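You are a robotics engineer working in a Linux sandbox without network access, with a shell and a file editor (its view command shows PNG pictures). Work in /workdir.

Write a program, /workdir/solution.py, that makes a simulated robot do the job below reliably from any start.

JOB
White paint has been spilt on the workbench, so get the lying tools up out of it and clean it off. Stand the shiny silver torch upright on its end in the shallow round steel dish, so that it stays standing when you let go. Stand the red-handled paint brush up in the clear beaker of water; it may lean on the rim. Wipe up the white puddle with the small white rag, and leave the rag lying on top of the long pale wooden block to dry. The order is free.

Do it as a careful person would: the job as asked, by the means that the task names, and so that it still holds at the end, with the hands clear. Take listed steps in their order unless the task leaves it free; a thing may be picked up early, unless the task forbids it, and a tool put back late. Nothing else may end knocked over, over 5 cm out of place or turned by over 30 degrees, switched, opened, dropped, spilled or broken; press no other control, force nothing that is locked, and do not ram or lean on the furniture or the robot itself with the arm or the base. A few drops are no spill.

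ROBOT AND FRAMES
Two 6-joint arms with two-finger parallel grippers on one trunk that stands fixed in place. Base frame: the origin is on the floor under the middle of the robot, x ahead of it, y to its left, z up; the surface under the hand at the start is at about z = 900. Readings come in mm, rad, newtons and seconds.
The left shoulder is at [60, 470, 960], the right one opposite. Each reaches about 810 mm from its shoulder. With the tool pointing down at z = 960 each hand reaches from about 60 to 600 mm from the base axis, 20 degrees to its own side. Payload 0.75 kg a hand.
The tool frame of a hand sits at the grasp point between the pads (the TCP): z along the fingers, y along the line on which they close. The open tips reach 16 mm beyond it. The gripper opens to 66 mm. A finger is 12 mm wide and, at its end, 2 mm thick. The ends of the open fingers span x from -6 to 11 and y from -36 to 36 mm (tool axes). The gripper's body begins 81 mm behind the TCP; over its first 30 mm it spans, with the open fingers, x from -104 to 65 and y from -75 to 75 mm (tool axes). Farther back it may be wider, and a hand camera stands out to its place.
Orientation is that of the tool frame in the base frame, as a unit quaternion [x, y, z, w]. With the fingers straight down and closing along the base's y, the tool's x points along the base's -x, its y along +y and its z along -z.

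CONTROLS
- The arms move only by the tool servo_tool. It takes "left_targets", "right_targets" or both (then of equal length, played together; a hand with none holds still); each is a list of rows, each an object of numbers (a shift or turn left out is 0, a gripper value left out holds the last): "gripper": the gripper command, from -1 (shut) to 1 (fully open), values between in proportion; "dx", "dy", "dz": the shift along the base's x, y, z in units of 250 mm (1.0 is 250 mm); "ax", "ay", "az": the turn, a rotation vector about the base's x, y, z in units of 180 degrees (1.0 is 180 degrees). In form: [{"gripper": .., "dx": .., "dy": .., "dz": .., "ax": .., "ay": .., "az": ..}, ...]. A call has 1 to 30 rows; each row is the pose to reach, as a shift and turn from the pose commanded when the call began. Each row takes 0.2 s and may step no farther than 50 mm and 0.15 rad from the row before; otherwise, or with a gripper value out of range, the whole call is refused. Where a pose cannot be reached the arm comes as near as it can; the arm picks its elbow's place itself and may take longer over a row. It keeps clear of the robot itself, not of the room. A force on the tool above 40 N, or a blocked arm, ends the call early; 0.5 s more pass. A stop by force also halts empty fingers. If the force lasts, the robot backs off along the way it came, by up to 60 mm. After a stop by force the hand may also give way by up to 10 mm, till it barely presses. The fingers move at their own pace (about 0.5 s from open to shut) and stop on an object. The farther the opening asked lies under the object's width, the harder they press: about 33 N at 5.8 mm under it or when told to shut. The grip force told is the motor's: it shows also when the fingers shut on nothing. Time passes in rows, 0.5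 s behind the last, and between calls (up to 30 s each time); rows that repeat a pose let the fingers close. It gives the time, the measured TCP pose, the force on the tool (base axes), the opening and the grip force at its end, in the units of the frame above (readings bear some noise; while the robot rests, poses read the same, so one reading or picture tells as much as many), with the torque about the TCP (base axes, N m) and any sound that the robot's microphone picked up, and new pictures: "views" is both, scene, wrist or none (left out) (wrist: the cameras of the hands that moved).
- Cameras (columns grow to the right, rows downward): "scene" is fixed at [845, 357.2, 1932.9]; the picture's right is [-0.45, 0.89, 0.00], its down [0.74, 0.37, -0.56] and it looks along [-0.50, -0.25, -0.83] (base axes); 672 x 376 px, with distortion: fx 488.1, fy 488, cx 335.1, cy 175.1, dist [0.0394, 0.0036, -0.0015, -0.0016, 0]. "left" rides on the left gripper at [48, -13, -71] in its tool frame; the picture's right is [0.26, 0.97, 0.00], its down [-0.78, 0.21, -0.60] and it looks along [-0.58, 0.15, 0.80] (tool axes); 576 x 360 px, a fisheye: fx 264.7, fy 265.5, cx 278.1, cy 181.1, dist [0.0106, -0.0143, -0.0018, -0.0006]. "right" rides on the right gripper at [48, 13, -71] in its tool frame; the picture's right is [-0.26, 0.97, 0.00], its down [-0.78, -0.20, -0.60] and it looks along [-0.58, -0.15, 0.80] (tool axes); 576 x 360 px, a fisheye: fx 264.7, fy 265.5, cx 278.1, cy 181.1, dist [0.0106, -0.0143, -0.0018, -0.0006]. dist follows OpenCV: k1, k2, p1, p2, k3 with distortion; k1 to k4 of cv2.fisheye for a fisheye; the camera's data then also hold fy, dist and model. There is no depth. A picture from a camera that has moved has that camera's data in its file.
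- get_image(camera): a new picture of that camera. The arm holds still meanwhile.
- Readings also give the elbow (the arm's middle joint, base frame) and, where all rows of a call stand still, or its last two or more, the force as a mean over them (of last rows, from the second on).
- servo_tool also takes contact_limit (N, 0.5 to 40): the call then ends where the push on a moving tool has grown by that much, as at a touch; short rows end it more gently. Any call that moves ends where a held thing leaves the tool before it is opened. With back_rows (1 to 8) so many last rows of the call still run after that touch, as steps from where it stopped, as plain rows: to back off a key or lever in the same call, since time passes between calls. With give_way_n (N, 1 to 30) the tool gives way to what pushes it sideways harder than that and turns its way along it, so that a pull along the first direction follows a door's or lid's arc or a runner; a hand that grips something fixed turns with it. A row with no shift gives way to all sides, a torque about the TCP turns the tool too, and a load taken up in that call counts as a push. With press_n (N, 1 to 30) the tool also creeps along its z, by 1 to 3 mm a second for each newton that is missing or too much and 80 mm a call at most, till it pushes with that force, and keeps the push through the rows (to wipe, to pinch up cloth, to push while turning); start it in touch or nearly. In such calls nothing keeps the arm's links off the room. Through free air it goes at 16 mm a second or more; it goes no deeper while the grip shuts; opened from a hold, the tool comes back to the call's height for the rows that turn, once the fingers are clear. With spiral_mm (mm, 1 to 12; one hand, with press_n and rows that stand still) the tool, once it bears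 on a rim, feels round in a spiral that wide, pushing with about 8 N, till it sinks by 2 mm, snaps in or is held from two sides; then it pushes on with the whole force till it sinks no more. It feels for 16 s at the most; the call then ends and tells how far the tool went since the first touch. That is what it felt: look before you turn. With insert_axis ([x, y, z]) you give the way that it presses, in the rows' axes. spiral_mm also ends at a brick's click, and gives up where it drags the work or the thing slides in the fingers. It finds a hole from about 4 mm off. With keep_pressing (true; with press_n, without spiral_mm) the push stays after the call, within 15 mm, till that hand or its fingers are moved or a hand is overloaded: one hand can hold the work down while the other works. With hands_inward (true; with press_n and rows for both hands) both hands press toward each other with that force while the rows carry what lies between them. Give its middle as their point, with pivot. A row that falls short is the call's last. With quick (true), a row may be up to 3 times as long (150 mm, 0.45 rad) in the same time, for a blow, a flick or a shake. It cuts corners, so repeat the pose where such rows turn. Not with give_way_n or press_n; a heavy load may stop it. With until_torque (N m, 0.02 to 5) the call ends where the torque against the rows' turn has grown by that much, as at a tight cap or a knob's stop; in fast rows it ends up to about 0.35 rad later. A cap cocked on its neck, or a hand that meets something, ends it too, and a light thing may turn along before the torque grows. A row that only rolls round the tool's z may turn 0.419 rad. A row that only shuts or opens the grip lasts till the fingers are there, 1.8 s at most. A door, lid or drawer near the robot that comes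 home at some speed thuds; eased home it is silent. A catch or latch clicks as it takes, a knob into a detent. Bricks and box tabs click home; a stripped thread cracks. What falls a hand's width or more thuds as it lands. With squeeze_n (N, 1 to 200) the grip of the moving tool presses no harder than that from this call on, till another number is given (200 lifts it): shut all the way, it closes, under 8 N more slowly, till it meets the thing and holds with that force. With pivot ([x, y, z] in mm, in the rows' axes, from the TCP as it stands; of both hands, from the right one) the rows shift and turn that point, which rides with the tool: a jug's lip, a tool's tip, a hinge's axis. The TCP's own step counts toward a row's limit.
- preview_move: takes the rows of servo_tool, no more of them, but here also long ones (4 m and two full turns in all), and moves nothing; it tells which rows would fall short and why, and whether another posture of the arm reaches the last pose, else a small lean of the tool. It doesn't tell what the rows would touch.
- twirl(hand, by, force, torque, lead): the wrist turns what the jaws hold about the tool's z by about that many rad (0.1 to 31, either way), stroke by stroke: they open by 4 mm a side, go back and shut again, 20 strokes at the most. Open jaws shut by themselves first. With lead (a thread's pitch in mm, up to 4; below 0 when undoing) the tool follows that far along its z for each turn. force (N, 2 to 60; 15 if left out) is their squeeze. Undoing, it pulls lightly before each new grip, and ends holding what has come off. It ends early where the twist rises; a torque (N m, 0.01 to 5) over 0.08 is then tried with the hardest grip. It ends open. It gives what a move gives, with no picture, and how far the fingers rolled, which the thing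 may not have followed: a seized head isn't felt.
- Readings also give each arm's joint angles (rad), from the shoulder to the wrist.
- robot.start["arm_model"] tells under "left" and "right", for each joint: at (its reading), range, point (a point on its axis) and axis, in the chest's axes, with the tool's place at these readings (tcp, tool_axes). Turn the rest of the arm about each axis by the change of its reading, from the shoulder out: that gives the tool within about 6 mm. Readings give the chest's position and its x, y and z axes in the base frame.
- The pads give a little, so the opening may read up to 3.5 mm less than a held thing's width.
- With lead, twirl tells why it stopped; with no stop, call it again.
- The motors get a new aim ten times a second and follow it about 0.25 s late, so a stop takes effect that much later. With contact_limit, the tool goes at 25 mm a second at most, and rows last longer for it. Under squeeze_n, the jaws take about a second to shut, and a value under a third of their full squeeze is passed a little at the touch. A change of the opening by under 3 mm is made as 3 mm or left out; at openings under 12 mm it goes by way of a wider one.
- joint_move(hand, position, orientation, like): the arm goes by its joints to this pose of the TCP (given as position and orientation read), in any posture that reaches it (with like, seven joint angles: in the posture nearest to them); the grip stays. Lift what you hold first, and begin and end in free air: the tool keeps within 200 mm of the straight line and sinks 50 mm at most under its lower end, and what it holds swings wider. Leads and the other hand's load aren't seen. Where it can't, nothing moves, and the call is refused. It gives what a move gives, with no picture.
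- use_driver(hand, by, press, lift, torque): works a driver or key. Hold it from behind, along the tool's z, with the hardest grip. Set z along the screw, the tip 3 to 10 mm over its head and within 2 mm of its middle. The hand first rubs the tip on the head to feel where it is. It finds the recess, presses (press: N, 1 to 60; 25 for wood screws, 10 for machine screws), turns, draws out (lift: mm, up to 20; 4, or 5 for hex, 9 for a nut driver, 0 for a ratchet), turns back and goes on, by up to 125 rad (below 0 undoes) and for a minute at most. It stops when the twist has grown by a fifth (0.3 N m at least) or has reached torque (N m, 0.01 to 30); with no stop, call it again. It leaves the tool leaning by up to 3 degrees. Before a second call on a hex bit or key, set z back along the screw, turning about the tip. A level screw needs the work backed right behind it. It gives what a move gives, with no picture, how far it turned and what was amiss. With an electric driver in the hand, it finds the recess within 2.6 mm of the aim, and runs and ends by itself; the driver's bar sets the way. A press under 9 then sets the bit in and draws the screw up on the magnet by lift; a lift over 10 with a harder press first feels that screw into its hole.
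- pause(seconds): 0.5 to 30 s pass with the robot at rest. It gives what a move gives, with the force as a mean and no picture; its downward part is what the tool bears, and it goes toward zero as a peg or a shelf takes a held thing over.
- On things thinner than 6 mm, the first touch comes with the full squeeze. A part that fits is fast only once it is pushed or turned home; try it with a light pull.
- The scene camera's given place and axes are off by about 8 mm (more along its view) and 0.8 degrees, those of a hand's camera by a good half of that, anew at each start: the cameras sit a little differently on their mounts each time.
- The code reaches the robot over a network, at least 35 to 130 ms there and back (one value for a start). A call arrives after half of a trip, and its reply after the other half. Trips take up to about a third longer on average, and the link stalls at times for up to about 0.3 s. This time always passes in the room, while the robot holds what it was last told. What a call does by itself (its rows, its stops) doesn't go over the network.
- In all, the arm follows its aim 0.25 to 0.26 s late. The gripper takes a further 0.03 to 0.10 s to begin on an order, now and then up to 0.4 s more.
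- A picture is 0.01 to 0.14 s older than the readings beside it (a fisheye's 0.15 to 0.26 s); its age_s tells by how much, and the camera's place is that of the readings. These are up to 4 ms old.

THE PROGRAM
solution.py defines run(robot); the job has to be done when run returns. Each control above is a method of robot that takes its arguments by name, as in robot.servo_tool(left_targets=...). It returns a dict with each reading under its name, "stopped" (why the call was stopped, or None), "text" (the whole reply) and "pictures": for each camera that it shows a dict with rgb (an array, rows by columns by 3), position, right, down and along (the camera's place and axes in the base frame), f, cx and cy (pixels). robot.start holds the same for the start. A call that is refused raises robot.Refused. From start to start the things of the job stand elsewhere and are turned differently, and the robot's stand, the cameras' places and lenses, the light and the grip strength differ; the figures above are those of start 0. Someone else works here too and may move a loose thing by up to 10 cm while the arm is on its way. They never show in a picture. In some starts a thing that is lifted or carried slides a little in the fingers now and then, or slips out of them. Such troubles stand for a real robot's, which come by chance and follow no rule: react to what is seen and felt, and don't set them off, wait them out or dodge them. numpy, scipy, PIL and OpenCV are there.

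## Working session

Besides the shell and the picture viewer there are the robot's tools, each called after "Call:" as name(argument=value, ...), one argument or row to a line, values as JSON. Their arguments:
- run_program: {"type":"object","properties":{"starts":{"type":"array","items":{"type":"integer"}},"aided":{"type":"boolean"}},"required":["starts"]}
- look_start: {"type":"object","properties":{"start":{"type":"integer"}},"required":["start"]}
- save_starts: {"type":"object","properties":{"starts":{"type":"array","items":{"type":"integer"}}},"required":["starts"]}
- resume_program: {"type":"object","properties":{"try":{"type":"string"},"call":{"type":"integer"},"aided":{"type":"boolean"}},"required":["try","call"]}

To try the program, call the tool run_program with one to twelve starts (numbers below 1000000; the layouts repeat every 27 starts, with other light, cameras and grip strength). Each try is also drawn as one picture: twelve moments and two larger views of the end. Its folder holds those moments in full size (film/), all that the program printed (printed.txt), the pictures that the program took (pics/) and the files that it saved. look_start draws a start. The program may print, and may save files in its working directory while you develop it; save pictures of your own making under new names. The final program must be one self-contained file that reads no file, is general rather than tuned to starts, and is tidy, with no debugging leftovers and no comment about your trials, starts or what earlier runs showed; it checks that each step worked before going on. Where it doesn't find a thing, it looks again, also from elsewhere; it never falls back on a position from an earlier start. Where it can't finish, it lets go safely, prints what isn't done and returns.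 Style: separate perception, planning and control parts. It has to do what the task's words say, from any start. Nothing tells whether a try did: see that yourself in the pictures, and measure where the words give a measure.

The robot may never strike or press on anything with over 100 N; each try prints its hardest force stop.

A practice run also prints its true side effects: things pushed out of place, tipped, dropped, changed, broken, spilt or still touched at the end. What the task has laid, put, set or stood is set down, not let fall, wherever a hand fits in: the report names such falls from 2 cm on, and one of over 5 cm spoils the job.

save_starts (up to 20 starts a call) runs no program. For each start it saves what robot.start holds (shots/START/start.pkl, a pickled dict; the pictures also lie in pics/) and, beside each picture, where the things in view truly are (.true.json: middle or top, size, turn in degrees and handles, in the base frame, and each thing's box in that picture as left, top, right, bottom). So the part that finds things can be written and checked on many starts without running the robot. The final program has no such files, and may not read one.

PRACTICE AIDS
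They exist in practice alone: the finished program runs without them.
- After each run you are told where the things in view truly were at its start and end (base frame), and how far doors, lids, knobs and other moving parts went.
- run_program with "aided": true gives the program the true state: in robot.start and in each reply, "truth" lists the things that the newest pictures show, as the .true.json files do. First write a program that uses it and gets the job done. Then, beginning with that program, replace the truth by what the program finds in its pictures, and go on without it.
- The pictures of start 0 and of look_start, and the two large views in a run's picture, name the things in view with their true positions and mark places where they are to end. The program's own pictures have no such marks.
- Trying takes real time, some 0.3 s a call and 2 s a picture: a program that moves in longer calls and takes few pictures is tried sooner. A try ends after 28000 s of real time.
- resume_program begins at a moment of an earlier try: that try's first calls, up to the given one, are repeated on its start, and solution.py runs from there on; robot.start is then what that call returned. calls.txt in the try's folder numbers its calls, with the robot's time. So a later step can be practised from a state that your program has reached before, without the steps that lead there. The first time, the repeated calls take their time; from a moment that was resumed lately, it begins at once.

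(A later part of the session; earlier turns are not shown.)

```bash
cd /workdir && cat dev/src/30_planning.py dev/src/40_control.py
```

```text
# ======================================================================================
# Planning
# ======================================================================================

class Obstacles:
    """What a hand has to keep clear of: the bench, the things on it and the other arm."""

    def __init__(self, things, other_arm, without=()):
        known = {name: pose for name, pose in things.items() if name not in without}
        self.balls = np.vstack([other_arm] + [moved_balls(pose, THING_BALLS[name])
                                              for name, pose in known.items()
                                              if name in ("torch", "brush", "block")])
        self.vessels = [(known[name].p[:2], *size) for name, size in VESSELS.items() if name in known]

    def clearance(self, balls, bench=True):
        """The least distance from the balls to any obstacle."""
        centres, radii = balls[:, :3], balls[:, 3]
        least = (length(centres[:, None] - self.balls[:, :3]) - self.balls[:, 3]).min(axis=1)
        for middle, radius, height in self.vessels:
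            beside, above = length(centres[:, :2] - middle) - radius, centres[:, 2] - BENCH - height
            least = np.minimum(least, np.hypot(np.maximum(beside, 0), np.maximum(above, 0)))
        if bench:
            least = np.minimum(least, centres[:, 2] - BENCH)
        return float((least - radii).min())


def shortfall(value, wanted, scale):
    """A cost that is zero from `wanted` up, and 1 at `scale` below it."""
    return (max(wanted - value, 0.0) / scale) ** 2


class Planner:
    """Chooses hand poses and ways for one arm. Poses are true poses; joint angles are readings."""

    def __init__(self, arm, q, obstacles):
        self.arm, self.side, self.q, self.obstacles = arm, arm.side, q, obstacles
        self.joints = arm.joints

    def outward(self, point):
        return bearing(point - SHOULDERS[self.side])

    def cost(self, tool):
        """How awkward a pose is: stretched, near a joint's end, near a singularity or an obstacle."""
        q = self.joints(tool)
        if q is None or q[2] < 0.55 or q[4] < 0.15:
            return math.inf
        to_limit = min((q - JOINT_LOW).min(), (JOINT_HIGH - q).min())
        elbow, wrist, read = arm_shape(self.side, q)
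        mount = read.apply(CAMERA_MOUNT_BALLS[:, :3])
        to_forearm = length(mount[:, None] - np.linspace(wrist, elbow, 16)).min()
        to_body = self.obstacles.clearance(self.arm.balls(q, fingers=False))
        to_fingers = self.obstacles.clearance(moved_balls(tool, FINGER_BALLS), bench=False)
        if to_limit < 0.05 or to_forearm < 55 or to_body < 2 or to_fingers < -8:
            return math.inf
        return (shortfall(q[2], 1.2, 0.25) + shortfall(q[4], 0.45, 0.15) + shortfall(to_limit, 0.2, 0.1)
                + shortfall(to_forearm, 75, 15) + shortfall(to_body, 30, 10) + shortfall(to_fingers, 12, 10))

    def series_cost(self, tools, from_here=False):
        """The cost of poses that the hand is to pass on straight lines, one after the other."""
        costs = [self.cost(tool) for tool in tools]
        if math.isinf(max(costs)):
            return math.inf
        joints = np.array([self.joints(tool) for tool in tools])
        if len(tools) > 1 and np.abs(np.diff(joints, axis=0)).max() > 1.5:
            return math.inf
        return max(costs) + from_here * 0.3 * np.abs(joints[0] - self.q).max()

    def route(self, goal, load):
        """Joint angles along a free way to the joint angles `goal`, arched upward as far as needed.

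        `load` holds the balls of what the hand carries, in the tool frame.
        """
        def clearance(q):
            return self.obstacles.clearance(np.vstack([self.arm.balls(q), moved_balls(self.arm.tool(q), load)]))

        shares = np.linspace(0, 1, 41)
        wanted = np.minimum(40, np.minimum(clearance(self.q) - 3 + 250 * shares,
                                           clearance(goal) - 3 + 250 * (1 - shares)))
        arch = np.outer(np.sin(math.pi * shares) ** 0.7, (0, -1, 0, 0, 0, 0))
        best, best_lack = None, math.inf
        for lift in (0, 0.1, 0.2, 0.3, 0.45, 0.6, 0.8):
            way = self.q + np.outer(shares, goal - self.q) + lift * arch
            lack = max(want - clearance(q) for want, q in zip(wanted, way))
            if lack < best_lack - 1:
                best, best_lack = way, lack
            if lack <= 0:
                break
        return best

    def lookout(self, point, height=300.0, sidestep=0.0):
        """A pose from which the hand's camera sees `point` clear of the fingers."""
        options = []
        for tilt, rise, swerve in itertools.product((0.0, 0.2, 0.4, 0.6, 0.8), (0, 60, 120), (0, -0.3, 0.3)):
            yaw = self.outward(point) + sidestep + swerve
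            back = (height + rise + 70) * math.tan(tilt + 0.26) - 70 * math.sin(tilt) - 48 * math.cos(tilt)
            tool = Pose((*(point - heading(yaw) * back)[:2], BENCH + height + rise), pointing(yaw, tilt))
            near_base = shortfall(length((tool.p - SHOULDERS[self.side])[:2]), 230, 40)
            options.append((self.cost(tool) + near_base + tilt + rise / 60 + 3 * abs(swerve), tool))
        return cheapest(options)

    def aside(self, tool):
        """A pose near the given one in which the hand does not hide what lies under it."""
        tools = [tool.shifted(140 * heading(self.outward(tool.p) + turn) + 70 * UP) for turn in (math.pi, 2.0, -2.0)]
        return cheapest([(self.cost(tool), tool) for tool in tools])


def cost_of(option):
    return option[0]


def cheapest(options):
    """The choice of the (cost, choice) pair with the least cost; None if none is possible."""
    cost, choice = min(options, key=cost_of)
    return None if math.isinf(cost) else choice


def tip_depth(tool):
    """How far the fingertips reach below the TCP."""
    corners = np.array([(x, y, 16) for x in (-6, 11) for y in (-35, 35)])
    return -(corners @ tool.R.T)[:, 2].min()


@dataclass
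class Grasp:
    thing: Pose  # where the thing lies
    tool: Pose   # where the fingers shut
    hold: Pose   # the thing in the tool frame once it is gripped

    @property
    def look(self):
        return in_view_of(self.tool)

    @property
    def near(self):
        return self.tool @ Pose((5, 0, -45))

    def following(self, thing):
        """The same grasp of the thing at a new pose."""
        return Grasp(thing, thing @ self.thing.inverse() @ self.tool, self.hold)


@dataclass
class Placing:
    thing: Pose  # where the held thing is to be let go
    hold: Pose
    rise: float  # the height from which it is lowered

    @property
    def seat(self):
        return self.thing @ self.hold.inverse()

    @property
    def hover(self):
        return self.seat.shifted(self.rise * UP)

    @property
    def poses(self):
        return [self.hover, self.seat, backed_out(self.seat)]


def in_view_of(tool):
    """The pose from which the hand's camera sees all of what lay between the fingers."""
    return tool @ Pose((30, 0, -95))


def backed_out(tool):
    """The pose at which open fingers are clear of what stood between them."""
    return tool.shifted(-70 * tool.R[:, 2] + 10 * UP)


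def grasp_of(thing, along, tilt, skew, floor):
    """The grasp `along` the x of a lying thing, with the fingertips no lower than `floor`.

    With a `skew` the jaws turn the thing as they shut.
    """
    point = thing.apply((along, 0, 0))
    tool = Pose(point, pointing(thing.yaw + skew, tilt))
    tool.p[2] = max(floor + tip_depth(tool), point[2] - 2)
    gripped = Pose(point, rot_z(skew) @ thing.R) @ Pose((-along, 0, 0))
    return Grasp(thing, tool, tool.inverse() @ gripped)


def grasp_options(name, thing):
    """Groups of (cost, grasp); the grasps of a group give nearly the same hold.

    The foot of a long thing lies on the side that the hand's camera looks to.
    """
    floor = BENCH + thing.p[2] - RESTING[name].p[2] + 2 * (name == "torch")
    if name == "torch":
        # Gripped far from its middle, the torch would swing in the fingers.
        styles = [(lever_cost + 3 * abs(tilt - 0.35), thing, along, tilt)
                  for lever_cost, along in ((0, 0), (3, -12), (12, -24)) for tilt in np.arange(-0.4, 0.65, 0.1)]
    elif name == "brush":
        styles = [(abs(along + 58) / 10 + 3 * abs(tilt - 0.15), thing, along, tilt)
                  for along in (-58, -72) for tilt in np.arange(-0.35, 0.5, 0.1)]
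    else:
        styles = [(abs(tilt - 0.4), thing @ Pose((0, 0, 0), rot_z(flip)), 0, tilt)
                  for flip in (0, math.pi) for tilt in np.arange(0.1, 0.95, 0.1)]
    return [[(cost + 10 * abs(skew), replace(grasp_of(pose, along, tilt, skew, floor), thing=thing))
             for skew in (0, -0.12, 0.12, -0.24, 0.24)] for cost, pose, along, tilt in styles]


def plan_grasp(planner, name, thing, sequels):
    """The cost, the best grasp of a lying thing, and the best of `sequels(planner, hold)` to follow it."""
    options = [min(((cost + planner.series_cost([grasp.look, grasp.tool], from_here=True), grasp)
                    for cost, grasp in group), key=cost_of) for group in grasp_options(name, thing)]
    best = (math.inf, None, None)
    for cost, grasp in sorted(options, key=cost_of):
        if cost < best[0]:
            sequel_cost, sequel = min(sequels(planner, grasp.hold), key=cost_of)
            best = min(best, (cost + sequel_cost, grasp, sequel), key=cost_of)
    return best


def way_back(planner, grasp, hold):
    """The tool pose in which to lay a thing back, allowing if possible for how it has moved in the fingers."""
    seat = grasp.tool @ grasp.hold @ hold.inverse()
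    seat.p[2] = max(seat.p[2], BENCH + tip_depth(seat))
    return grasp.tool if math.isinf(planner.series_cost([seat.shifted(70 * UP), seat])) else seat


def standing_options(name, vessel, planner, hold):
    """Ways to stand the torch upright in its dish, or the brush in its beaker with a lean away from the hand."""
    # A stance: its cost, the lean, and how far short of the vessel's middle the foot is set.
    if name == "torch":
        floor, half_length, rise = DISH_FLOOR, TORCH_LENGTH / 2, DISH_HEIGHT + 18
        stances = ((0, 0.0, 0), (5, 0.0, 16), (15, 0.08, 16), (15, -0.08, 16))
    else:
        floor, half_length, rise = BEAKER_FLOOR + 8, BRUSH_LENGTH / 2, BEAKER_HEIGHT + 15
        stances = ((0, 0.2, 10), (15, 0.0, 0))
    options = []
    for (cost, lean, short), swerve in itertools.product(stances, np.radians(np.arange(-70, 71, 10))):
        if not options or cost < min(map(cost_of, options)):
            yaw = planner.outward(vessel.p) + swerve
            axes = rot_z(yaw + math.pi) @ rot_y(math.pi / 2 - lean)
            foot = on_bench(vessel.p, floor) - short * heading(yaw)
            placing = Placing(Pose(foot - half_length * axes[:, 0], axes), hold, rise)
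            options.append((cost + planner.series_cost(placing.poses, from_here=True), placing))
    return options


def flat_pose(hold, point, yaw, pitch=0.0):
    """The tool pose in which a held rag lies along `yaw`, with the fingertips on `point`."""
    tool = Pose(point, rot_z(yaw) @ hold.R.T @ rot_y(pitch))
    return tool.shifted(tip_depth(tool) * UP - tool.R[:, 2] * (16, 16, 0))


def laying_options(block, planner, hold):
    """Ways to lay a held rag along the middle of the block."""
    options = []
    for flip, skew, pitch in itertools.product((0, math.pi), (0, -0.15, 0.15), (0, -0.2, 0.2, -0.4, 0.4)):
        seat = flat_pose(hold, on_bench(block.p, BLOCK_HEIGHT), block.yaw + flip + skew, pitch)
        placing = Placing(seat @ hold, hold, 70.0)
        options.append((planner.series_cost(placing.poses, from_here=True) + 8 * abs(skew) + 4 * abs(pitch), placing))
    return options


class Wiping:
    """The tool poses for wiping with a rag that lies along `yaw`.

    The rag is pinched at its middle, so it bears on the bench mostly with its two ends.
    The fingertips stay within REACH of the puddle's middle, as the bench may end just beyond.
    """

    REACH, END = 42.0, 33.0

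    def __init__(self, hold, puddle, yaw):
        self.hold, self.frame = hold, Pose(puddle, rot_z(yaw))
        self.poses = [self.at(*self.REACH * heading(quarter * math.pi / 2)[:2]) for quarter in range(4)]
        self.aside = self.at(0, 0).shifted(130 * UP - 110 * heading(yaw))

    def at(self, along, across):
        offset = np.array([along, across, 0]) / max(1, math.hypot(along, across) / self.REACH)
        return flat_pose(self.hold, self.frame.apply(offset), self.frame.yaw)

    def strokes(self, count):
        """Two strokes that push the paint together, away from the bench's front edge; each time on another strip."""
        along, meeting = (10, -12, 0)[count % 3], math.copysign(10, self.frame.R[0, 1])
        return [[self.at(along, start), self.at(along, meeting)] for start in (-self.REACH, self.REACH)]

    def dab(self, point, count):
        """The pose that rests an end of the rag on a point, each time with another part of it."""
        along, across, _ = self.frame.inverse().apply(point) + 6 * heading(2.4 * count)
        return self.at(along - math.copysign(self.END, along), across)


def wiping_options(puddle, planner, hold):
    """Headings in which a held rag can be drawn to and fro across the puddle."""
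    options = []
    for offset in np.radians(np.arange(-60, 61, 15)):
        wiping = Wiping(hold, puddle.p, planner.outward(puddle.p) + offset)
        options.append((planner.series_cost(wiping.poses) + abs(offset), wiping))
    return options


# ======================================================================================
# Control
# ======================================================================================

class Setback(Exception):
    """A step did not go as planned; the job looks again and decides anew."""


class Link:
    """The robot's controls, with the newest readings kept."""

    def __init__(self, robot):
        self.robot, self.readings = robot, dict(robot.start)

    def call(self, control, **arguments):
        try:
            reply = getattr(self.robot, control)(**arguments)
        except self.robot.Refused as refusal:
            raise Setback(f"the robot refused a call: {refusal}") from refusal
        self.readings.update(reply)
        return reply

    def rest(self, seconds=0.5):
        self.call("pause", seconds=seconds)

    def picture(self, camera):
        return self.call("get_image", camera=camera)["pictures"][camera]


def spaced(side, way, step, turn):
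    """Joint angles along a way, so close that the tool goes `step` or turns `turn` between them."""
    poses = [arm_shape(side, q)[2] for q in way]
    marks = np.cumsum([0] + [max(a.distance_to(b) / step, a.angle_to(b) / turn, np.abs(change).max() / 0.15, 1e-6)
                             for a, b, change in zip(poses, poses[1:], np.diff(way, axis=0))])
    places = np.linspace(0, marks[-1], math.ceil(marks[-1]) + 1)
    return np.column_stack([np.interp(places, marks, joint) for joint in np.transpose(way)])


GRIPPED_WIDTHS = {"torch": (22, 33), "brush": (17, 34), "rag": (3, 20)}


class Hand:
    """One arm with its gripper. Its methods take true poses.

    A joint does not move until its command leads it by some play, so the commands lead by as much.
    """

    ROWS_PER_CALL = 24

    def __init__(self, link, side):
        self.link, self.side, self.arm = link, side, Calibration(side)
        self.lead = np.zeros(6)
        self.held = self.hold = None

    def _reading(self, name):
        return np.array(self.link.readings[f"{self.side}_{name}"], float)

    @property
    def q(self):
        return np.delete(self._reading("joint angles"), 2) * JOINT_SIGNS[self.side]

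    @property
    def read(self):
        return Pose(self._reading("position"), Rotation.from_quat(self._reading("orientation")).as_matrix())

    @property
    def pose(self):
        return self.arm.tool(self.q)

    @property
    def gap(self):
        return float(self._reading("finger_gap"))

    @property
    def squeeze(self):
        return float(self._reading("gripper_force"))

    @property
    def load(self):
        """Balls that enclose the held thing, in the tool frame."""
        return moved_balls(self.hold, THING_BALLS[self.held]) if self.held else np.zeros((0, 4))

    def balls(self):
        return np.vstack([self.arm.balls(self.q), moved_balls(self.pose, self.load)])

    def grips(self, name):
        """Tells whether the fingers press on something as wide as this thing."""
        least, most = GRIPPED_WIDTHS[name]
        return least < self.gap < most and self.squeeze > 1

    def _servo(self, rows, **options):
        stopped = self.link.call("servo_tool", **{f"{self.side}_targets": rows}, **options)["stopped"]
        if stopped:
            self.lead = np.zeros(6)
            if self.held and "left the tool" in stopped:
                raise Setback("the thing slipped out of the fingers")
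        return bool(stopped)

    def _play_at(self, q):
        reach = length((arm_shape(self.side, q)[1] - SHOULDERS[self.side])[:2])
        return np.array([0.002, 0.004 + 3.5e-5 * reach, 0.009, 0.005, 0.006, 0.003])

    def _send(self, way, **options):
        """Sends a way in joint angles as one call; its first entry stands for the present command."""
        first_lead, commands = self.lead, [arm_shape(self.side, way[0])[2]]
        for before, q in zip(way, way[1:]):
            play = self._play_at(q)
            self.lead = np.clip(self.lead + 10 * (q - before), -play, play)
            last, command = commands[-1], arm_shape(self.side, q + self.lead - first_lead)[2]
            parts = math.ceil(max(last.distance_to(command) / 47, last.angle_to(command) / 0.14, 1))
            commands += [last.toward(command, (part + 1) / parts) for part in range(parts)]
        units = np.repeat((250, math.pi), 3)
        return self._servo([dict(zip(("dx", "dy", "dz", "ax", "ay", "az"), (commands[0].offset_to(c) / units).tolist()))
                            for c in commands[1:31]], **options)

    def _follow(self, way, step, turn):
        """Follows a way in joint angles. Joint friction alone can cause a stop, so only a second one counts."""
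        last_stop = None
        while len(way):
            way = spaced(self.side, np.vstack([self.q, way]), step, turn)
            rows = math.ceil((len(way) - 1) / math.ceil((len(way) - 1) / self.ROWS_PER_CALL))
            if not self._send(way[:rows + 1]):
                way = way[rows + 1:]
            elif last_stop is not None and np.abs(self.q - last_stop).max() < 0.06:
                raise Setback(f"the {self.side} arm is blocked")
            else:
                last_stop = self.q
                nearest = np.argmin(length(way[:rows + 1] - self.q))
                way = way[min(nearest + 1, len(way) - 1):]

    def _line(self, *poses):
        """The joint angles along straight lines through the poses, without the first."""
        way = [self.arm.joints(a.toward(b, share)) for a, b in zip(poses, poses[1:])
               for share in np.linspace(0, 1, math.ceil(a.distance_to(b) / 10 + a.angle_to(b) / 0.1) + 2)[1:]]
        if any(q is None for q in way) or np.abs(np.diff([self.q] + way, axis=0)).max() > 0.8:
            raise Setback(f"the {self.side} arm cannot follow the line")
        return np.array(way)

    def travel(self, way, gently=False):
        self._follow(way[1:], *((22, 0.08) if gently else (34, 0.11)))

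    def slide(self, *goals, step=12.0):
        """Goes on straight lines through the goals, `step` mm in each row of 0.2 s."""
        self._follow(self._line(self.pose, *goals), step, 0.06)

    def settle(self, goal, within=2.5):
        """Goes to the goal and works off what the soft joints leave over."""
        for _ in range(3):
            if self.pose.distance_to(goal) < within and self.pose.angle_to(goal) < 0.02:
                break
            self.slide(goal)

    def rub(self, *poses, step=4.0):
        """Moves the command along lines through the poses, taking no notice of where the hand is held back.

        The first pose stands for the present command. Tells whether a force stopped the move.
        """
        way = spaced(self.side, np.vstack([self.arm.joints(poses[0]), self._line(*poses)]), step, 0.04)
        return any(self._send(way[start:start + self.ROWS_PER_CALL + 1])
                   for start in range(0, len(way) - 1, self.ROWS_PER_CALL))

    def touch_down(self, goal, depths, keep=0.0):
        """Goes down to one depth under the goal after the other, till something holds the hand back.

        It then eases off till the command lies no more than `keep` under the hand. Tells whether it touched.
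        """
        self.settle(goal.shifted((15 - depths[0]) * UP), within=2)
        command = self.pose
        for depth in depths:
            before, command = command, goal.shifted(-depth * UP)
            if self.rub(before, command, step=3):
                return True
            held_back = self.pose.p[2] - command.p[2]
            if held_back > keep + 1.5:
                self.rub(command, command.shifted((held_back - keep) * UP))
            if held_back > 2.5:
                return True
        return False

    def grip(self, gap=0.0, squeeze=200):
        """Moves the fingers toward an opening, with no more than so many newtons, and waits for them."""
        for _ in range(3):
            if not self._servo([{"gripper": 2 * gap / FULL_GAP - 1}] * 2, squeeze_n=squeeze):
                break

    def release(self, gap=FULL_GAP):
        self.held = self.hold = None
        self.grip(gap)
```

```bash
cd /workdir && cat dev/src/50_job.py dev/devtail.py dev/exp/short.py dev/sum.py dev/t30.py dev/tplan3.py dev/lib.py
```

```text
# ======================================================================================
# The job
# ======================================================================================

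PARKED = {side: Pose(SHOULDERS[side] + (220, 0, 240), pointing(0, 0)) for side in SIDES}
SURVEY_POINTS = {"left": ((450, 400), (470, 130)), "right": ((450, -380), (450, -110))}
# Surveys take turns at these viewpoints: how much farther out they look, and from how far aside.
SURVEY_VARIANTS = ((0, 0.0), (70, 0.3), (-50, -0.3))
SQUEEZES = {"torch": 200, "brush": 200, "rag": 2}
RAG_PINCH, RAG_RELEASE = 12.0, 42.0
WIPING_ROUNDS = 20
TRIES_PER_CHORE = 5


class Job:
    """Does the chores one by one. After a setback it lets go, surveys the bench and tries again."""

    def __init__(self, robot):
        self.link = Link(robot)
        self.hands = {side: Hand(self.link, side) for side in SIDES}
        self.eyes = Eyes(self.link, self.hands)
        self.variants = itertools.cycle(SURVEY_VARIANTS)
        self.last_grasp = None
        self.wiped, self.paint_left = False, []

    # --- Getting about ---

    def other(self, hand):
        return next(other for other in self.hands.values() if other is not hand)

    def planner(self, hand, without=None, keep_clear=()):
        balls = np.vstack([self.other(hand).balls(), *keep_clear])
        return Planner(hand.arm, hand.q, Obstacles(self.eyes.things, balls, (without, hand.held)))

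    def go(self, hand, goal):
        """Takes the hand to a pose by a free way."""
        planner = self.planner(hand)
        joints = None if goal is None else planner.joints(goal)
        if joints is None:
            raise Setback(f"the {hand.side} arm cannot reach the place")
        hand.travel(planner.route(joints, hand.load), gently=bool(hand.held))

    def park(self, *hands):
        for hand in hands or self.hands.values():
            if hand.pose.distance_to(PARKED[hand.side]) > 30 or hand.pose.angle_to(PARKED[hand.side]) > 0.3:
                self.go(hand, PARKED[hand.side])

    def watch(self, hand, point, height=300.0, sidestep=0.0, keep_clear=()):
        """Takes the hand's camera to where it sees the point, if there is room."""
        lookout = self.planner(hand, keep_clear=keep_clear).lookout(on_bench(point), height, sidestep)
        if lookout is not None:
            self.go(hand, lookout)

    # --- Looking ---

    def survey(self):
        outward, sidestep = next(self.variants)
        self.park()
        scene, = self.eyes.look("scene")
        views = []
        for side, hand in self.hands.items():
            for x, y in SURVEY_POINTS[side]:
                self.watch(hand, (x + outward, y), sidestep=sidestep * JOINT_SIGNS[side][0])
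                views += self.eyes.look(side)
            self.park(hand)
        if not self.eyes.take_stock(scene, views):
            raise Setback("the pictures of the bench do not fit together")

    def place_of(self, name):
        if name not in self.eyes.things:
            raise Setback(f"the {name} was not found")
        return self.eyes.things[name]

    def follow(self, name, *cameras):
        if not self.eyes.follow(name, self.eyes.look(*cameras)):
            raise Setback(f"the {name} is no longer in sight")

    # --- Handling ---

    def fetch(self, name, goal, sequels):
        """Picks a thing up with the hand that can best go on with it, while the other one watches the goal."""
        plans = [(*plan_grasp(self.planner(hand, name), name, self.place_of(name), sequels), hand)
                 for hand in self.hands.values()]
        cost, grasp, sequel, hand = min(plans, key=cost_of)
        if math.isinf(cost):
            raise Setback(f"no hand can take the {name} to its place")
        needed = [hand.arm.balls(hand.arm.joints(pose)) + (0, 0, 0, 45) for pose in [grasp.tool, *sequel.poses]]
        self.watch(self.other(hand), goal.p, 260, keep_clear=needed)
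        for _ in range(3):
            if self.pick(hand, name, grasp):
                return hand
            self.watch(hand, grasp.thing.p, 240)
            self.follow(name, hand.side, "scene")
            cost, grasp, _ = plan_grasp(self.planner(hand, name), name, self.place_of(name), sequels)
            if math.isinf(cost):
                break
        raise Setback(f"the {name} has moved")

    def pick(self, hand, name, grasp):
        """Grips a lying thing and lifts it. Returns False if, on the way, it is not seen where it was."""
        self.go(hand, grasp.look)
        for _ in range(3):
            arrived = hand.pose.distance_to(grasp.near) < 10
            if not self.eyes.confirm(name, self.eyes.look(hand.side)):
                return False
            grasp = grasp.following(self.place_of(name))
            if arrived:
                break
            hand.settle(grasp.near)
        if name == "torch":
            hand.settle(grasp.tool.shifted(14 * UP), within=2)
            hand.slide(grasp.tool, step=4)
        else:
            hand.touch_down(grasp.tool, (3, 6, 9), keep=3)
        self.eyes.note_gripped(name)
        if name == "rag":
            hand.grip(RAG_PINCH)
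        hand.grip(squeeze=SQUEEZES[name])
        if not hand.grips(name):
            raise Setback(f"the fingers missed the {name}")
        self.last_grasp = grasp
        hand.held, hand.hold = name, grasp.hold if name == "rag" else hand.pose.inverse() @ grasp.tool @ grasp.hold
        hand.slide(hand.pose.shifted(12 * UP), step=4)
        hand.slide(hand.pose.shifted(60 * UP))
        self.check_grip(hand)
        return True

    def check_grip(self, hand, view=None):
        if not hand.grips(hand.held):
            raise Setback(f"the {hand.held} is no longer in the fingers")
        if hand.held != "rag" and not self.eyes.check_hold(hand, view or self.eyes.look(hand.side)[0]):
            raise Setback(f"the {hand.held} does not sit well in the fingers")

    def hover(self, hand, options):
        """Brings the held thing over its goal, till a fresh look finds both where they are thought to be."""
        goal, watchers, stepped_aside = GOALS[hand.held], (self.other(hand).side, "scene"), False
        for looks in range(7):
            placing = cheapest(options(self.place_of(goal), self.planner(hand), hand.hold))
            if placing is None:
                raise Setback(f"the {goal} is out of reach")
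            distance, angle = hand.pose.distance_to(placing.hover), hand.pose.angle_to(placing.hover)
            if not looks or distance > 60 or angle > 0.4:
                self.go(hand, placing.hover)
            hand.settle(placing.hover)
            if looks and distance < 12 and angle < 0.1:
                return placing
            own, *others = self.eyes.look(hand.side, *watchers)
            self.check_grip(hand, own)
            if not self.eyes.follow(goal, others) and not stepped_aside:
                self.go(hand, self.planner(hand).aside(hand.pose))
                self.follow(goal, hand.side, *watchers)
                stepped_aside = True
        raise Setback(f"the {hand.held} does not come to rest over the {goal}")

    def lower(self, hand, placing):
        """Lowers the held torch or brush into its vessel, checking on the way how it sits in the fingers."""
        for height in np.arange(placing.rise - 30, 10, -50):
            hand.slide(placing.seat.shifted(height * UP), step=8)
            self.check_grip(hand)
            placing = replace(placing, hold=hand.hold)
        if hand.held == "brush":
            hand.settle(placing.seat.shifted(14 * UP), within=2)
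            hand.slide(placing.seat, step=3)
        elif not hand.touch_down(placing.seat, range(-5, 20, 4)):
            raise Setback("the torch does not touch the floor of the dish")

    def verify(self, hand, name):
        """Checks from near by, and if need be from above, that the thing is in its place."""
        if not self.eyes.check_placed(name, self.eyes.look(hand.side)):
            hand.slide(hand.pose.shifted(80 * UP), step=20)
            self.watch(hand, self.place_of(GOALS[name]).p, 330)
            if not self.eyes.check_placed(name, self.eyes.look(hand.side, self.other(hand).side, "scene")):
                raise Setback(f"the {name} did not stay in its place")

    def let_go(self, hand):
        """Lays what the hand still holds back where it was picked up, and backs the open fingers out."""
        if hand.held and hand.grips(hand.held):
            seat = way_back(self.planner(hand), self.last_grasp, hand.hold)
            self.go(hand, seat.shifted(70 * UP))
            hand.touch_down(seat, range(-6, 10, 3))
        hand.release()
        if hand.pose.p[2] < BENCH + BRUSH_LENGTH:
            hand.slide(backed_out(hand.pose))

    # --- The chores ---

    def stand(self, name):
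        """Stands the torch in the dish or the brush in the beaker."""
        options, goal = partial(standing_options, name), self.place_of(GOALS[name])
        hand = self.fetch(name, goal, partial(options, goal))
        if name == "brush":
            hand.slide(hand.pose.shifted(70 * UP), step=18)
        placing = self.hover(hand, options)
        try:
            self.lower(hand, placing)
        except Setback:
            if hand.grips(name):
                hand.slide(placing.hover, step=8)
            raise
        hand.release()
        self.eyes.things[name] = placing.thing
        hand.slide(backed_out(hand.pose))
        self.verify(hand, name)

    def wipe(self, hand):
        """Wipes the puddle, then dabs at the rest for as long as the rag takes more: a wet rag would smear it."""
        puddle, cameras = self.place_of("puddle"), (self.other(hand).side, "scene")
        least, idle = math.inf, 0
        for count in range(WIPING_ROUNDS):
            wiping = cheapest(wiping_options(puddle, self.planner(hand), hand.hold))
            if wiping is None:
                raise Setback("the puddle is out of reach")
            self.go(hand, wiping.aside)
            self.check_grip(hand)
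            paint = Paint(self.eyes.look(*cameras), puddle.p)
            if not paint.in_sight:
                raise Setback("the puddle is hidden")
            if paint.area < 1000 and not self.paint_left:
                self.eyes.things.pop("puddle")
                raise Setback("there is no puddle where one was thought to be")
            self.paint_left.append(paint.area)
            wet = paint.area < 0.45 * self.paint_left[0] or count > 5
            least, idle = (paint.area, 0) if paint.area < least - 25 else (least, idle + wet)
            if paint.area < 30 or idle == 3:
                break
            for poses in [[wiping.dab(paint.deepest, count)]] if wet else wiping.strokes(count):
                self.stroke(hand, poses)
        self.wiped = True

    def stroke(self, hand, poses):
        """Draws the rag through the poses, or lets it soak if there is only one."""
        self.go(hand, poses[0].shifted(40 * UP))
        if not hand.touch_down(poses[0], (4, 7, 10), keep=1):
            raise Setback("the rag does not reach the bench")
        if len(poses) == 1:
            self.link.rest(30)
        else:
            hand.rub(*[pose.shifted((hand.pose.p[2] - poses[0].p[2] - 1) * UP) for pose in poses], step=2.4)
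        hand.slide(hand.pose.shifted(45 * UP))

    def clean(self):
        """Wipes the puddle up and lays the rag on the block."""
        puddle = None if self.wiped else self.place_of("puddle")
        block = self.place_of("block")
        hand = self.fetch("rag", puddle or block, partial(wiping_options, puddle) if puddle else partial(laying_options, block))
        if not self.wiped:
            self.wipe(hand)
        placing = self.hover(hand, laying_options)
        hand.touch_down(placing.seat, (1, 4, 7))
        hand.slide(hand.pose.shifted(2 * UP), step=2)
        hand.release(RAG_RELEASE)
        hand.slide(hand.pose.shifted(25 * UP), in_view_of(hand.pose))
        hand.release()
        self.verify(hand, "rag")

    def open_chores(self):
        chores = {"the torch does not stand in the dish": ("torch" in self.eyes.placed, partial(self.stand, "torch")),
                  "the puddle is not wiped, or the rag not on the block": (self.wiped and "rag" in self.eyes.placed, self.clean),
                  "the brush does not stand in the beaker": ("brush" in self.eyes.placed, partial(self.stand, "brush"))}
        return {lack: chore for lack, (done, chore) in chores.items() if not done}

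    def attempt(self, step, *arguments):
        try:
            step(*arguments)
        except Setback as setback:
            print(f"Setback: {setback}.")
            return False
        return True

    def do(self):
        tries = collections.Counter()
        while True:
            for hand in self.hands.values():
                self.attempt(self.let_go, hand)
            self.attempt(self.survey)
            chores = {lack: chore for lack, chore in self.open_chores().items() if tries[lack] < TRIES_PER_CHORE}
            if not chores:
                break
            for lack in sorted(chores, key=lambda lack: tries[lack] // 2):
                tries[lack] += 1
                if not (self.attempt(chores[lack]) and self.attempt(self.park)):
                    break
        for lack in self.open_chores():
            print(f"Not done: {lack}.")


def run(robot):
    Job(robot).do()


# ---- development only ----
import pickle, traceback, time
np.set_printoptions(precision=1, suppress=True, linewidth=200)
NAMES = {'torch': 'torch', 'steel parts dish': 'dish', 'paint brush': 'brush', 'water beaker': 'beaker', 'white rag': 'rag', 'maple offcut': 'block'}
class DEV:
    lines = []; log = []; job = None; truth = {}
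    @staticmethod
    def take(reply):
        t = reply.get('truth')
        if isinstance(t, dict): t = t.get('things', [])
        for th in t or []:
            if th['name'] in NAMES: DEV.truth[NAMES[th['name']]] = th
    @staticmethod
    def note(text):
        DEV.lines.append('%d t%.0f %s' % (len(DEV.log), DEV.job.link.readings['clock'], text))
        DEV.log[-1][3].setdefault('notes', []).append(text)
    @staticmethod
    def state(hand, goal=None):
        o = ' %s' % hand.side[0]
        if goal is not None: o += ' err%s%s' % (hand.pose.p - goal.p, np.degrees(turn_vector(hand.pose.R @ goal.R.T)))
        return o + ' F%s g%.1f/%.1f' % (hand._reading('wrist_force').round().astype(int), hand.gap, hand.squeeze)
    @staticmethod
    def versus(name, P):
        th = DEV.truth.get(name); o = ' at%s y%.0f t%.0f' % (P.p.round().astype(int), math.degrees(P.yaw), math.degrees(math.asin(np.clip(-P.R[2, 0], -1, 1))))
        return o if th is None else o + ' d%s ty%s tt%s' % ((P.p - th['centre']).round().astype(int), th.get('yaw'), th.get('tilt'))
def wrap(owner, name, after):
    old = owner[name] if isinstance(owner, dict) else getattr(owner, name)
    def new(*a, **k):
        r = old(*a, **k); after(r, *a, **k); return r
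    owner.__setitem__(name, new) if isinstance(owner, dict) else setattr(owner, name, new)
def logged_call(r, self, control, **k):
    DEV.log.append((control, k, r, {})); DEV.take(r)
    if r.get('stopped') and 'as much as was asked' not in r['stopped']: DEV.note('STOP ' + r['stopped'][:110])
    if 'sound' in r and r['sound']: DEV.note('SOUND %s' % str(r['sound'])[:80])
wrap(Link, 'call', logged_call)
def logged_view(v, self, camera):
    DEV.log[-1][3].update(pose=(v.pose.p, v.pose.R), inliers=getattr(v, 'inliers', None), unknowns={s: h.arm.unknowns for s, h in self.hands.items()},
                          holds={s: (h.held, h.hold.p, h.hold.R) for s, h in self.hands.items() if h.held}, things={n: (P.p, P.R) for n, P in self.things.items()})
    if hasattr(v, 'offset') and (v.inliers < 45 or np.abs(v.offset[:3]).max() > 5): DEV.note('reg %s %s%s n%d' % (camera, v.offset[:3].round().astype(int), np.degrees(v.offset[3:]), v.inliers))
wrap(Eyes, '_view', logged_view)
def logged_init(r, self, robot): DEV.job = self; DEV.log.append(('start', {}, robot.start, {})); DEV.take(robot.start)
wrap(Job, '__init__', logged_init)
wrap(globals(), 'find_resting', lambda r, name, shape, views, area, resting, avoid=(): DEV.note('rest %s n%d l%.0f m%.2f%s' % (name, len(area.xy), resting.p[2] - RESTING[name].p[2], r[1], DEV.versus(name, r[0]))))
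wrap(globals(), 'find_standing', lambda r, name, views, vessel: DEV.note('stand %s m%.2f%s' % (name, r[1], DEV.versus(name, r[0]))))
wrap(globals(), 'find_held', lambda r, name, view, tool, hold: DEV.note('held %s m%.2f ch%s%s%s' % (name, r[1], r[0].p - hold.p, np.degrees(hold.offset_to(r[0])[3:]), DEV.versus(name, tool @ r[0]))))
wrap(globals(), 'plan_grasp', lambda r, planner, name, thing, sequels: r[1] is not None and DEV.note('plan %s %s cost%.1f along%.0f tilt%.2f' % (name, planner.side, r[0], r[1].hold.inverse().p[0], math.asin(r[1].hold.R[2, 0]))))
wrap(Hand, 'touch_down', lambda r, self, goal, *a, **k: DEV.note('touch %s%s' % (r, DEV.state(self, goal))))
wrap(Hand, 'grip', lambda r, self, gap=0, squeeze=0: DEV.note('grip %s z%.1f%s' % (gap, self.pose.p[2] - tip_depth(self.pose), DEV.state(self))))
wrap(Paint, '__init__', lambda r, self, views, centre: DEV.note('paint %.0f at%s%s' % (self.area, self.deepest[:2].round().astype(int), DEV.state(DEV.job.hands['left']))))
def print(*a):
    __import__('builtins').print(*a); DEV.note('PRINT ' + ' '.join(map(str, a)))
_run = run
def run(robot):
    t0 = time.process_time()
    try: _run(robot)
    except ZeroDivisionError: pass
    except Exception: print(traceback.format_exc())
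    finally:
        DEV.note('END cpu %.0f mem %d' % (time.process_time() - t0, __import__('resource').getrusage(0).ru_maxrss // 1024))
        pickle.dump(DEV.log, open('log.pkl', 'wb')); open('notes.txt', 'w').write('\n'.join(DEV.lines) + '\n')

WIPING_ROUNDS = 2
import sys,re,glob
for run in [r for a in sys.argv[1:] for r in sorted(glob.glob('/workdir/runs/%s*'%a),key=lambda r:int(r.split('start')[1]))]:
    if not __import__('os').path.exists(run+'/notes.txt'): print('==',run,'NO NOTES'); continue
    L=open(run+'/notes.txt').read().split('\n'); print('==',run.split('/')[-1],L[-2])
    m={}
    for l in L:
        g=re.match(r'\d+ t\d+ (rest|held|stand) (\w+) .*?m(-?\d\.\d\d)',l)
        if g: m.setdefault(g[1][0]+g[2],[]).append(g[3][-2:] if g[3][0]!='-' else '00')
    print('  ',' '.join('%s:%s'%(k,','.join(v)) for k,v in m.items()))
    print('   plan',' '.join(''.join(l.split()[3:5])+l.split()[5][4:] for l in L if ' plan ' in l),'| paint',','.join(l.split()[3] for l in L if ' paint ' in l))
    for l in L:
        if 'PRINT' in l or 'STOP' in l or 'SOUND' in l or 'touch False' in l: print('  ',l.replace('stopped in ','')[:105])
exec(open('/workdir/dev/lib.py').read())
S=shots('/workdir/runs/035_start13'); sets=[]
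for i in (205,223,241):
    k=[k for k,s in enumerate(S) if s.i>=i][0]; sets.append((i,[mkview(s) for s in S[k-4:k+1]]))
dish=Pose(*S[k].ex['things']['dish']); sets+=[('own',[mkview([s for s in S if s.i==69][0])]),('empty',survey_views('/workdir/runs/035_start13')[1])]
for w in (0.001,0.3):
  sh=Shape(**TORCH_OUTLINE,patches=[("pale",w,spots(range(-72,80,12),(0,)))])
  for tag,vs in sets:
    print(w,tag,[('%.2f'%m,(P.p-S[k].truth['torch']['centre']).round(),round(math.degrees(P.yaw))) for r in TORCH_ACROSS_DISH for P,m in [find_resting('torch',sh,vs,Grid.around(dish.p,50,10.),r)]])
exec(open('/workdir/dev/lib.py').read())
from layouts import truth
def things(s):
    T={NAMES[n]:t for n,t in truth(s).items() if n in NAMES}; out={}
    for n,t in T.items():
        R=RESTING[n].R; out[n]=Pose(on_bench(t['centre'][:2],RESTING[n].p[2]-BENCH),rot_z(math.radians(t.get('yaw') or 139))@R)
    r=out['rag'].p; out['puddle']=Pose(on_bench((r[0]-187,r[1]-291)),FOOT_DOWN); return out
PARK={s:joints_for(s,PARKED[s]) for s in SIDES}
def planner(T,side,without): return Planner(Calibration(side),PARK[side],Obstacles(T,arm_balls([s for s in SIDES if s!=side][0],PARK[[s for s in SIDES if s!=side][0]]),(without,)))
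def plan(T,name):
    seq=partial(wiping_options,T['puddle']) if name=='rag' else partial(standing_options,name,T[GOALS[name]])
    c,g,q,side=min([(*plan_grasp(planner(T,s,name),name,T[name],seq),s) for s in SIDES],key=cost_of)
    if name=='rag' and g is not None: c+=min(laying_options(T['block'],planner(T,side,name),g.hold),key=cost_of)[0]
    return c,g,q,side
def moved(T,mv,rng,turn=0):
    for _ in range(200):
        U=dict(T); U[mv]=Pose(T[mv].p+heading(rng.uniform(0,6.3))*rng.uniform(40,100),rot_z(rng.uniform(-turn,turn))@T[mv].R)
        if U[mv].p[0]<T['rag'].p[0]-240+VESSELS.get(mv,(25,))[0]: continue
        bl=moved_balls(U[mv],THING_BALLS[mv]) if mv in THING_BALLS else np.array([[*U[mv].p[:2],915,VESSELS[mv][0]]])
        if Obstacles(U,np.array([[0,0,0,1.]]),[mv]).clearance(bl,bench=False)>0: return U
if __name__=='__main__':
    name=sys.argv[1]; rng=np.random.default_rng(0); t=time.time()
    print(name,' '.join('%d:%s%.0f'%(s,r[3][0],r[0]) for s in range(27) for r in [plan(things(s),name)]),'%.0fs'%(time.time()-t))
    for mv in (name,GOALS[name]):
        cs=[]; bad=[]
        for k in range(81):
            U=moved(things(k%27),mv,rng,.4); c=plan(U,name)[0]; cs.append(c)
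            if c>25: bad.append('%d:%s%d>%s c%.0f'%(k%27,U[name].p[:2].astype(int),math.degrees(U[name].yaw),U[GOALS[name]].p[:2].astype(int),c))
        cs=np.array(cs); print('  moved',mv,'inf',np.isinf(cs).sum(),'>10',(cs>10).sum(),'of',len(cs),'; '.join(bad))
import sys,time,glob,pickle,json; sys.path.insert(0,'/workdir/dev')
from montage import mont
for f in sorted(glob.glob('/workdir/dev/src/*.py')): exec(compile(open(f).read(),f,'exec'))
np.set_printoptions(precision=1,suppress=True,linewidth=200)
NAMES={'torch':'torch','steel parts dish':'dish','paint brush':'brush','water beaker':'beaker','white rag':'rag','maple offcut':'block'}
class Shot: pass
class FakeLink:
    def __init__(s,r): s.readings=r
def shots(run):
    """every get_image of a run, with the readings at that time"""
    log=pickle.load(open(run+'/log.pkl','rb')); st={}; out=[]; T={}
    for i,(n,k,r,ex) in enumerate(log):
        st={**st,**{a:b for a,b in r.items() if a not in('pictures','truth')}}
        for t in r.get('truth') or []:
            if t['name'] in NAMES: T={**T,NAMES[t['name']]:t}
        if n!='get_image': continue
        s=Shot(); s.i=i+1; s.cam=k['camera']; s.pic=r['pictures'][s.cam]; s.hands={h:Hand(FakeLink(st),h) for h in SIDES}; s.hand=s.hands.get(s.cam)
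        s.ex=ex; s.truth=T; s.seen=[NAMES[t['name']] for t in r.get('truth') or [] if t['name'] in NAMES]; s.notes=' '.join(ex.get('notes',[])); s.t=st['clock']; out.append(s)
    return out
def bgr(v): return np.ascontiguousarray(np.clip(v,0,255).astype(np.uint8)[:,:,::-1])
def save(ims,cols,name='m0'): cv2.imwrite(f'/workdir/view/{name}.png',mont(ims,cols))
def mkview(s): return prepared_view(s.pic,s.hand,s.hands.values())
def mkview(s):
    """the view as the program had it"""
    v=View(s.pic)
    for h in SIDES: s.hands[h].arm.unknowns=s.ex['unknowns'][h]
    if s.hand is not None:
        v.mount_on(s.hand.side,s.hand.q,s.hand.read); v.hide_fingers(s.hand.read,s.hand.gap); v.carry_to(Pose(*s.ex['pose'])@v.mount.inverse())
    else: v.pose=Pose(*s.ex['pose'])
    for h in s.hands.values():
        if h.side in s.ex.get('holds',{}): n,p,R=s.ex['holds'][h.side]; h.held,h.hold=n,Pose(p,R)
        v.hide_balls(moved_balls(h.pose,h.load) if h is s.hand else h.balls()+(0,0,0,8))
    v.balance(); return v
DOWN=rot_y(math.pi/2)
def draw(img,view,shape,P,col=(0,255,0),k=1):
    eye=P.inverse().apply(view.pose.p)[None]
    if shape.edge_weight:
        a,b,sh=shape._outline(eye)
        for u in view.project(P.apply(a[0][sh[0]])): cv2.circle(img,(int((u[0]+.5)*k),int((u[1]+.5)*k)),1,col,-1)
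    for t,w,pts in shape.patches:
        for u in view.project(P.apply(pts)): cv2.circle(img,(int((u[0]+.5)*k),int((u[1]+.5)*k)),1,(255,0,0) if w>0 else (255,0,255),-1)
def crop(view,shape,P,half=100,size=340,extra=()):
    u=view.project(P.p); r=half*view.focal[0]/length(P.p-view.pose.p); k=size/2/r
    M=np.array([[k,0,size/2-k*u[0]],[0,k,size/2-k*u[1]]]); im=cv2.warpAffine(bgr(view.rgb*(0.6+0.4*view.free[...,None])),M,(size,size),flags=cv2.INTER_CUBIC)
    for shp,Q,col in ((shape,P,(0,255,0)),)+tuple(extra):
        eye=Q.inverse().apply(view.pose.p)[None]
        if shp.edge_weight:
            a,b,sh=shp._outline(eye); pts=a[0][sh[0]]
        else: pts=np.vstack([p for _,_,p in shp.patches])
        for w in view.project(Q.apply(pts)): cv2.circle(im,tuple(int(round(x)) for x in M@(*w,1)),1,col,-1)
    return im
def survey_views(run):
    """scene + hand views of the first survey, adjusted like the program does"""
    S=shots(run)[:5]; vs=[]
    for s in S:
        s.ex=dict(s.ex); vs.append(mkview(s))
    BenchMap(vs); return S,vs
```

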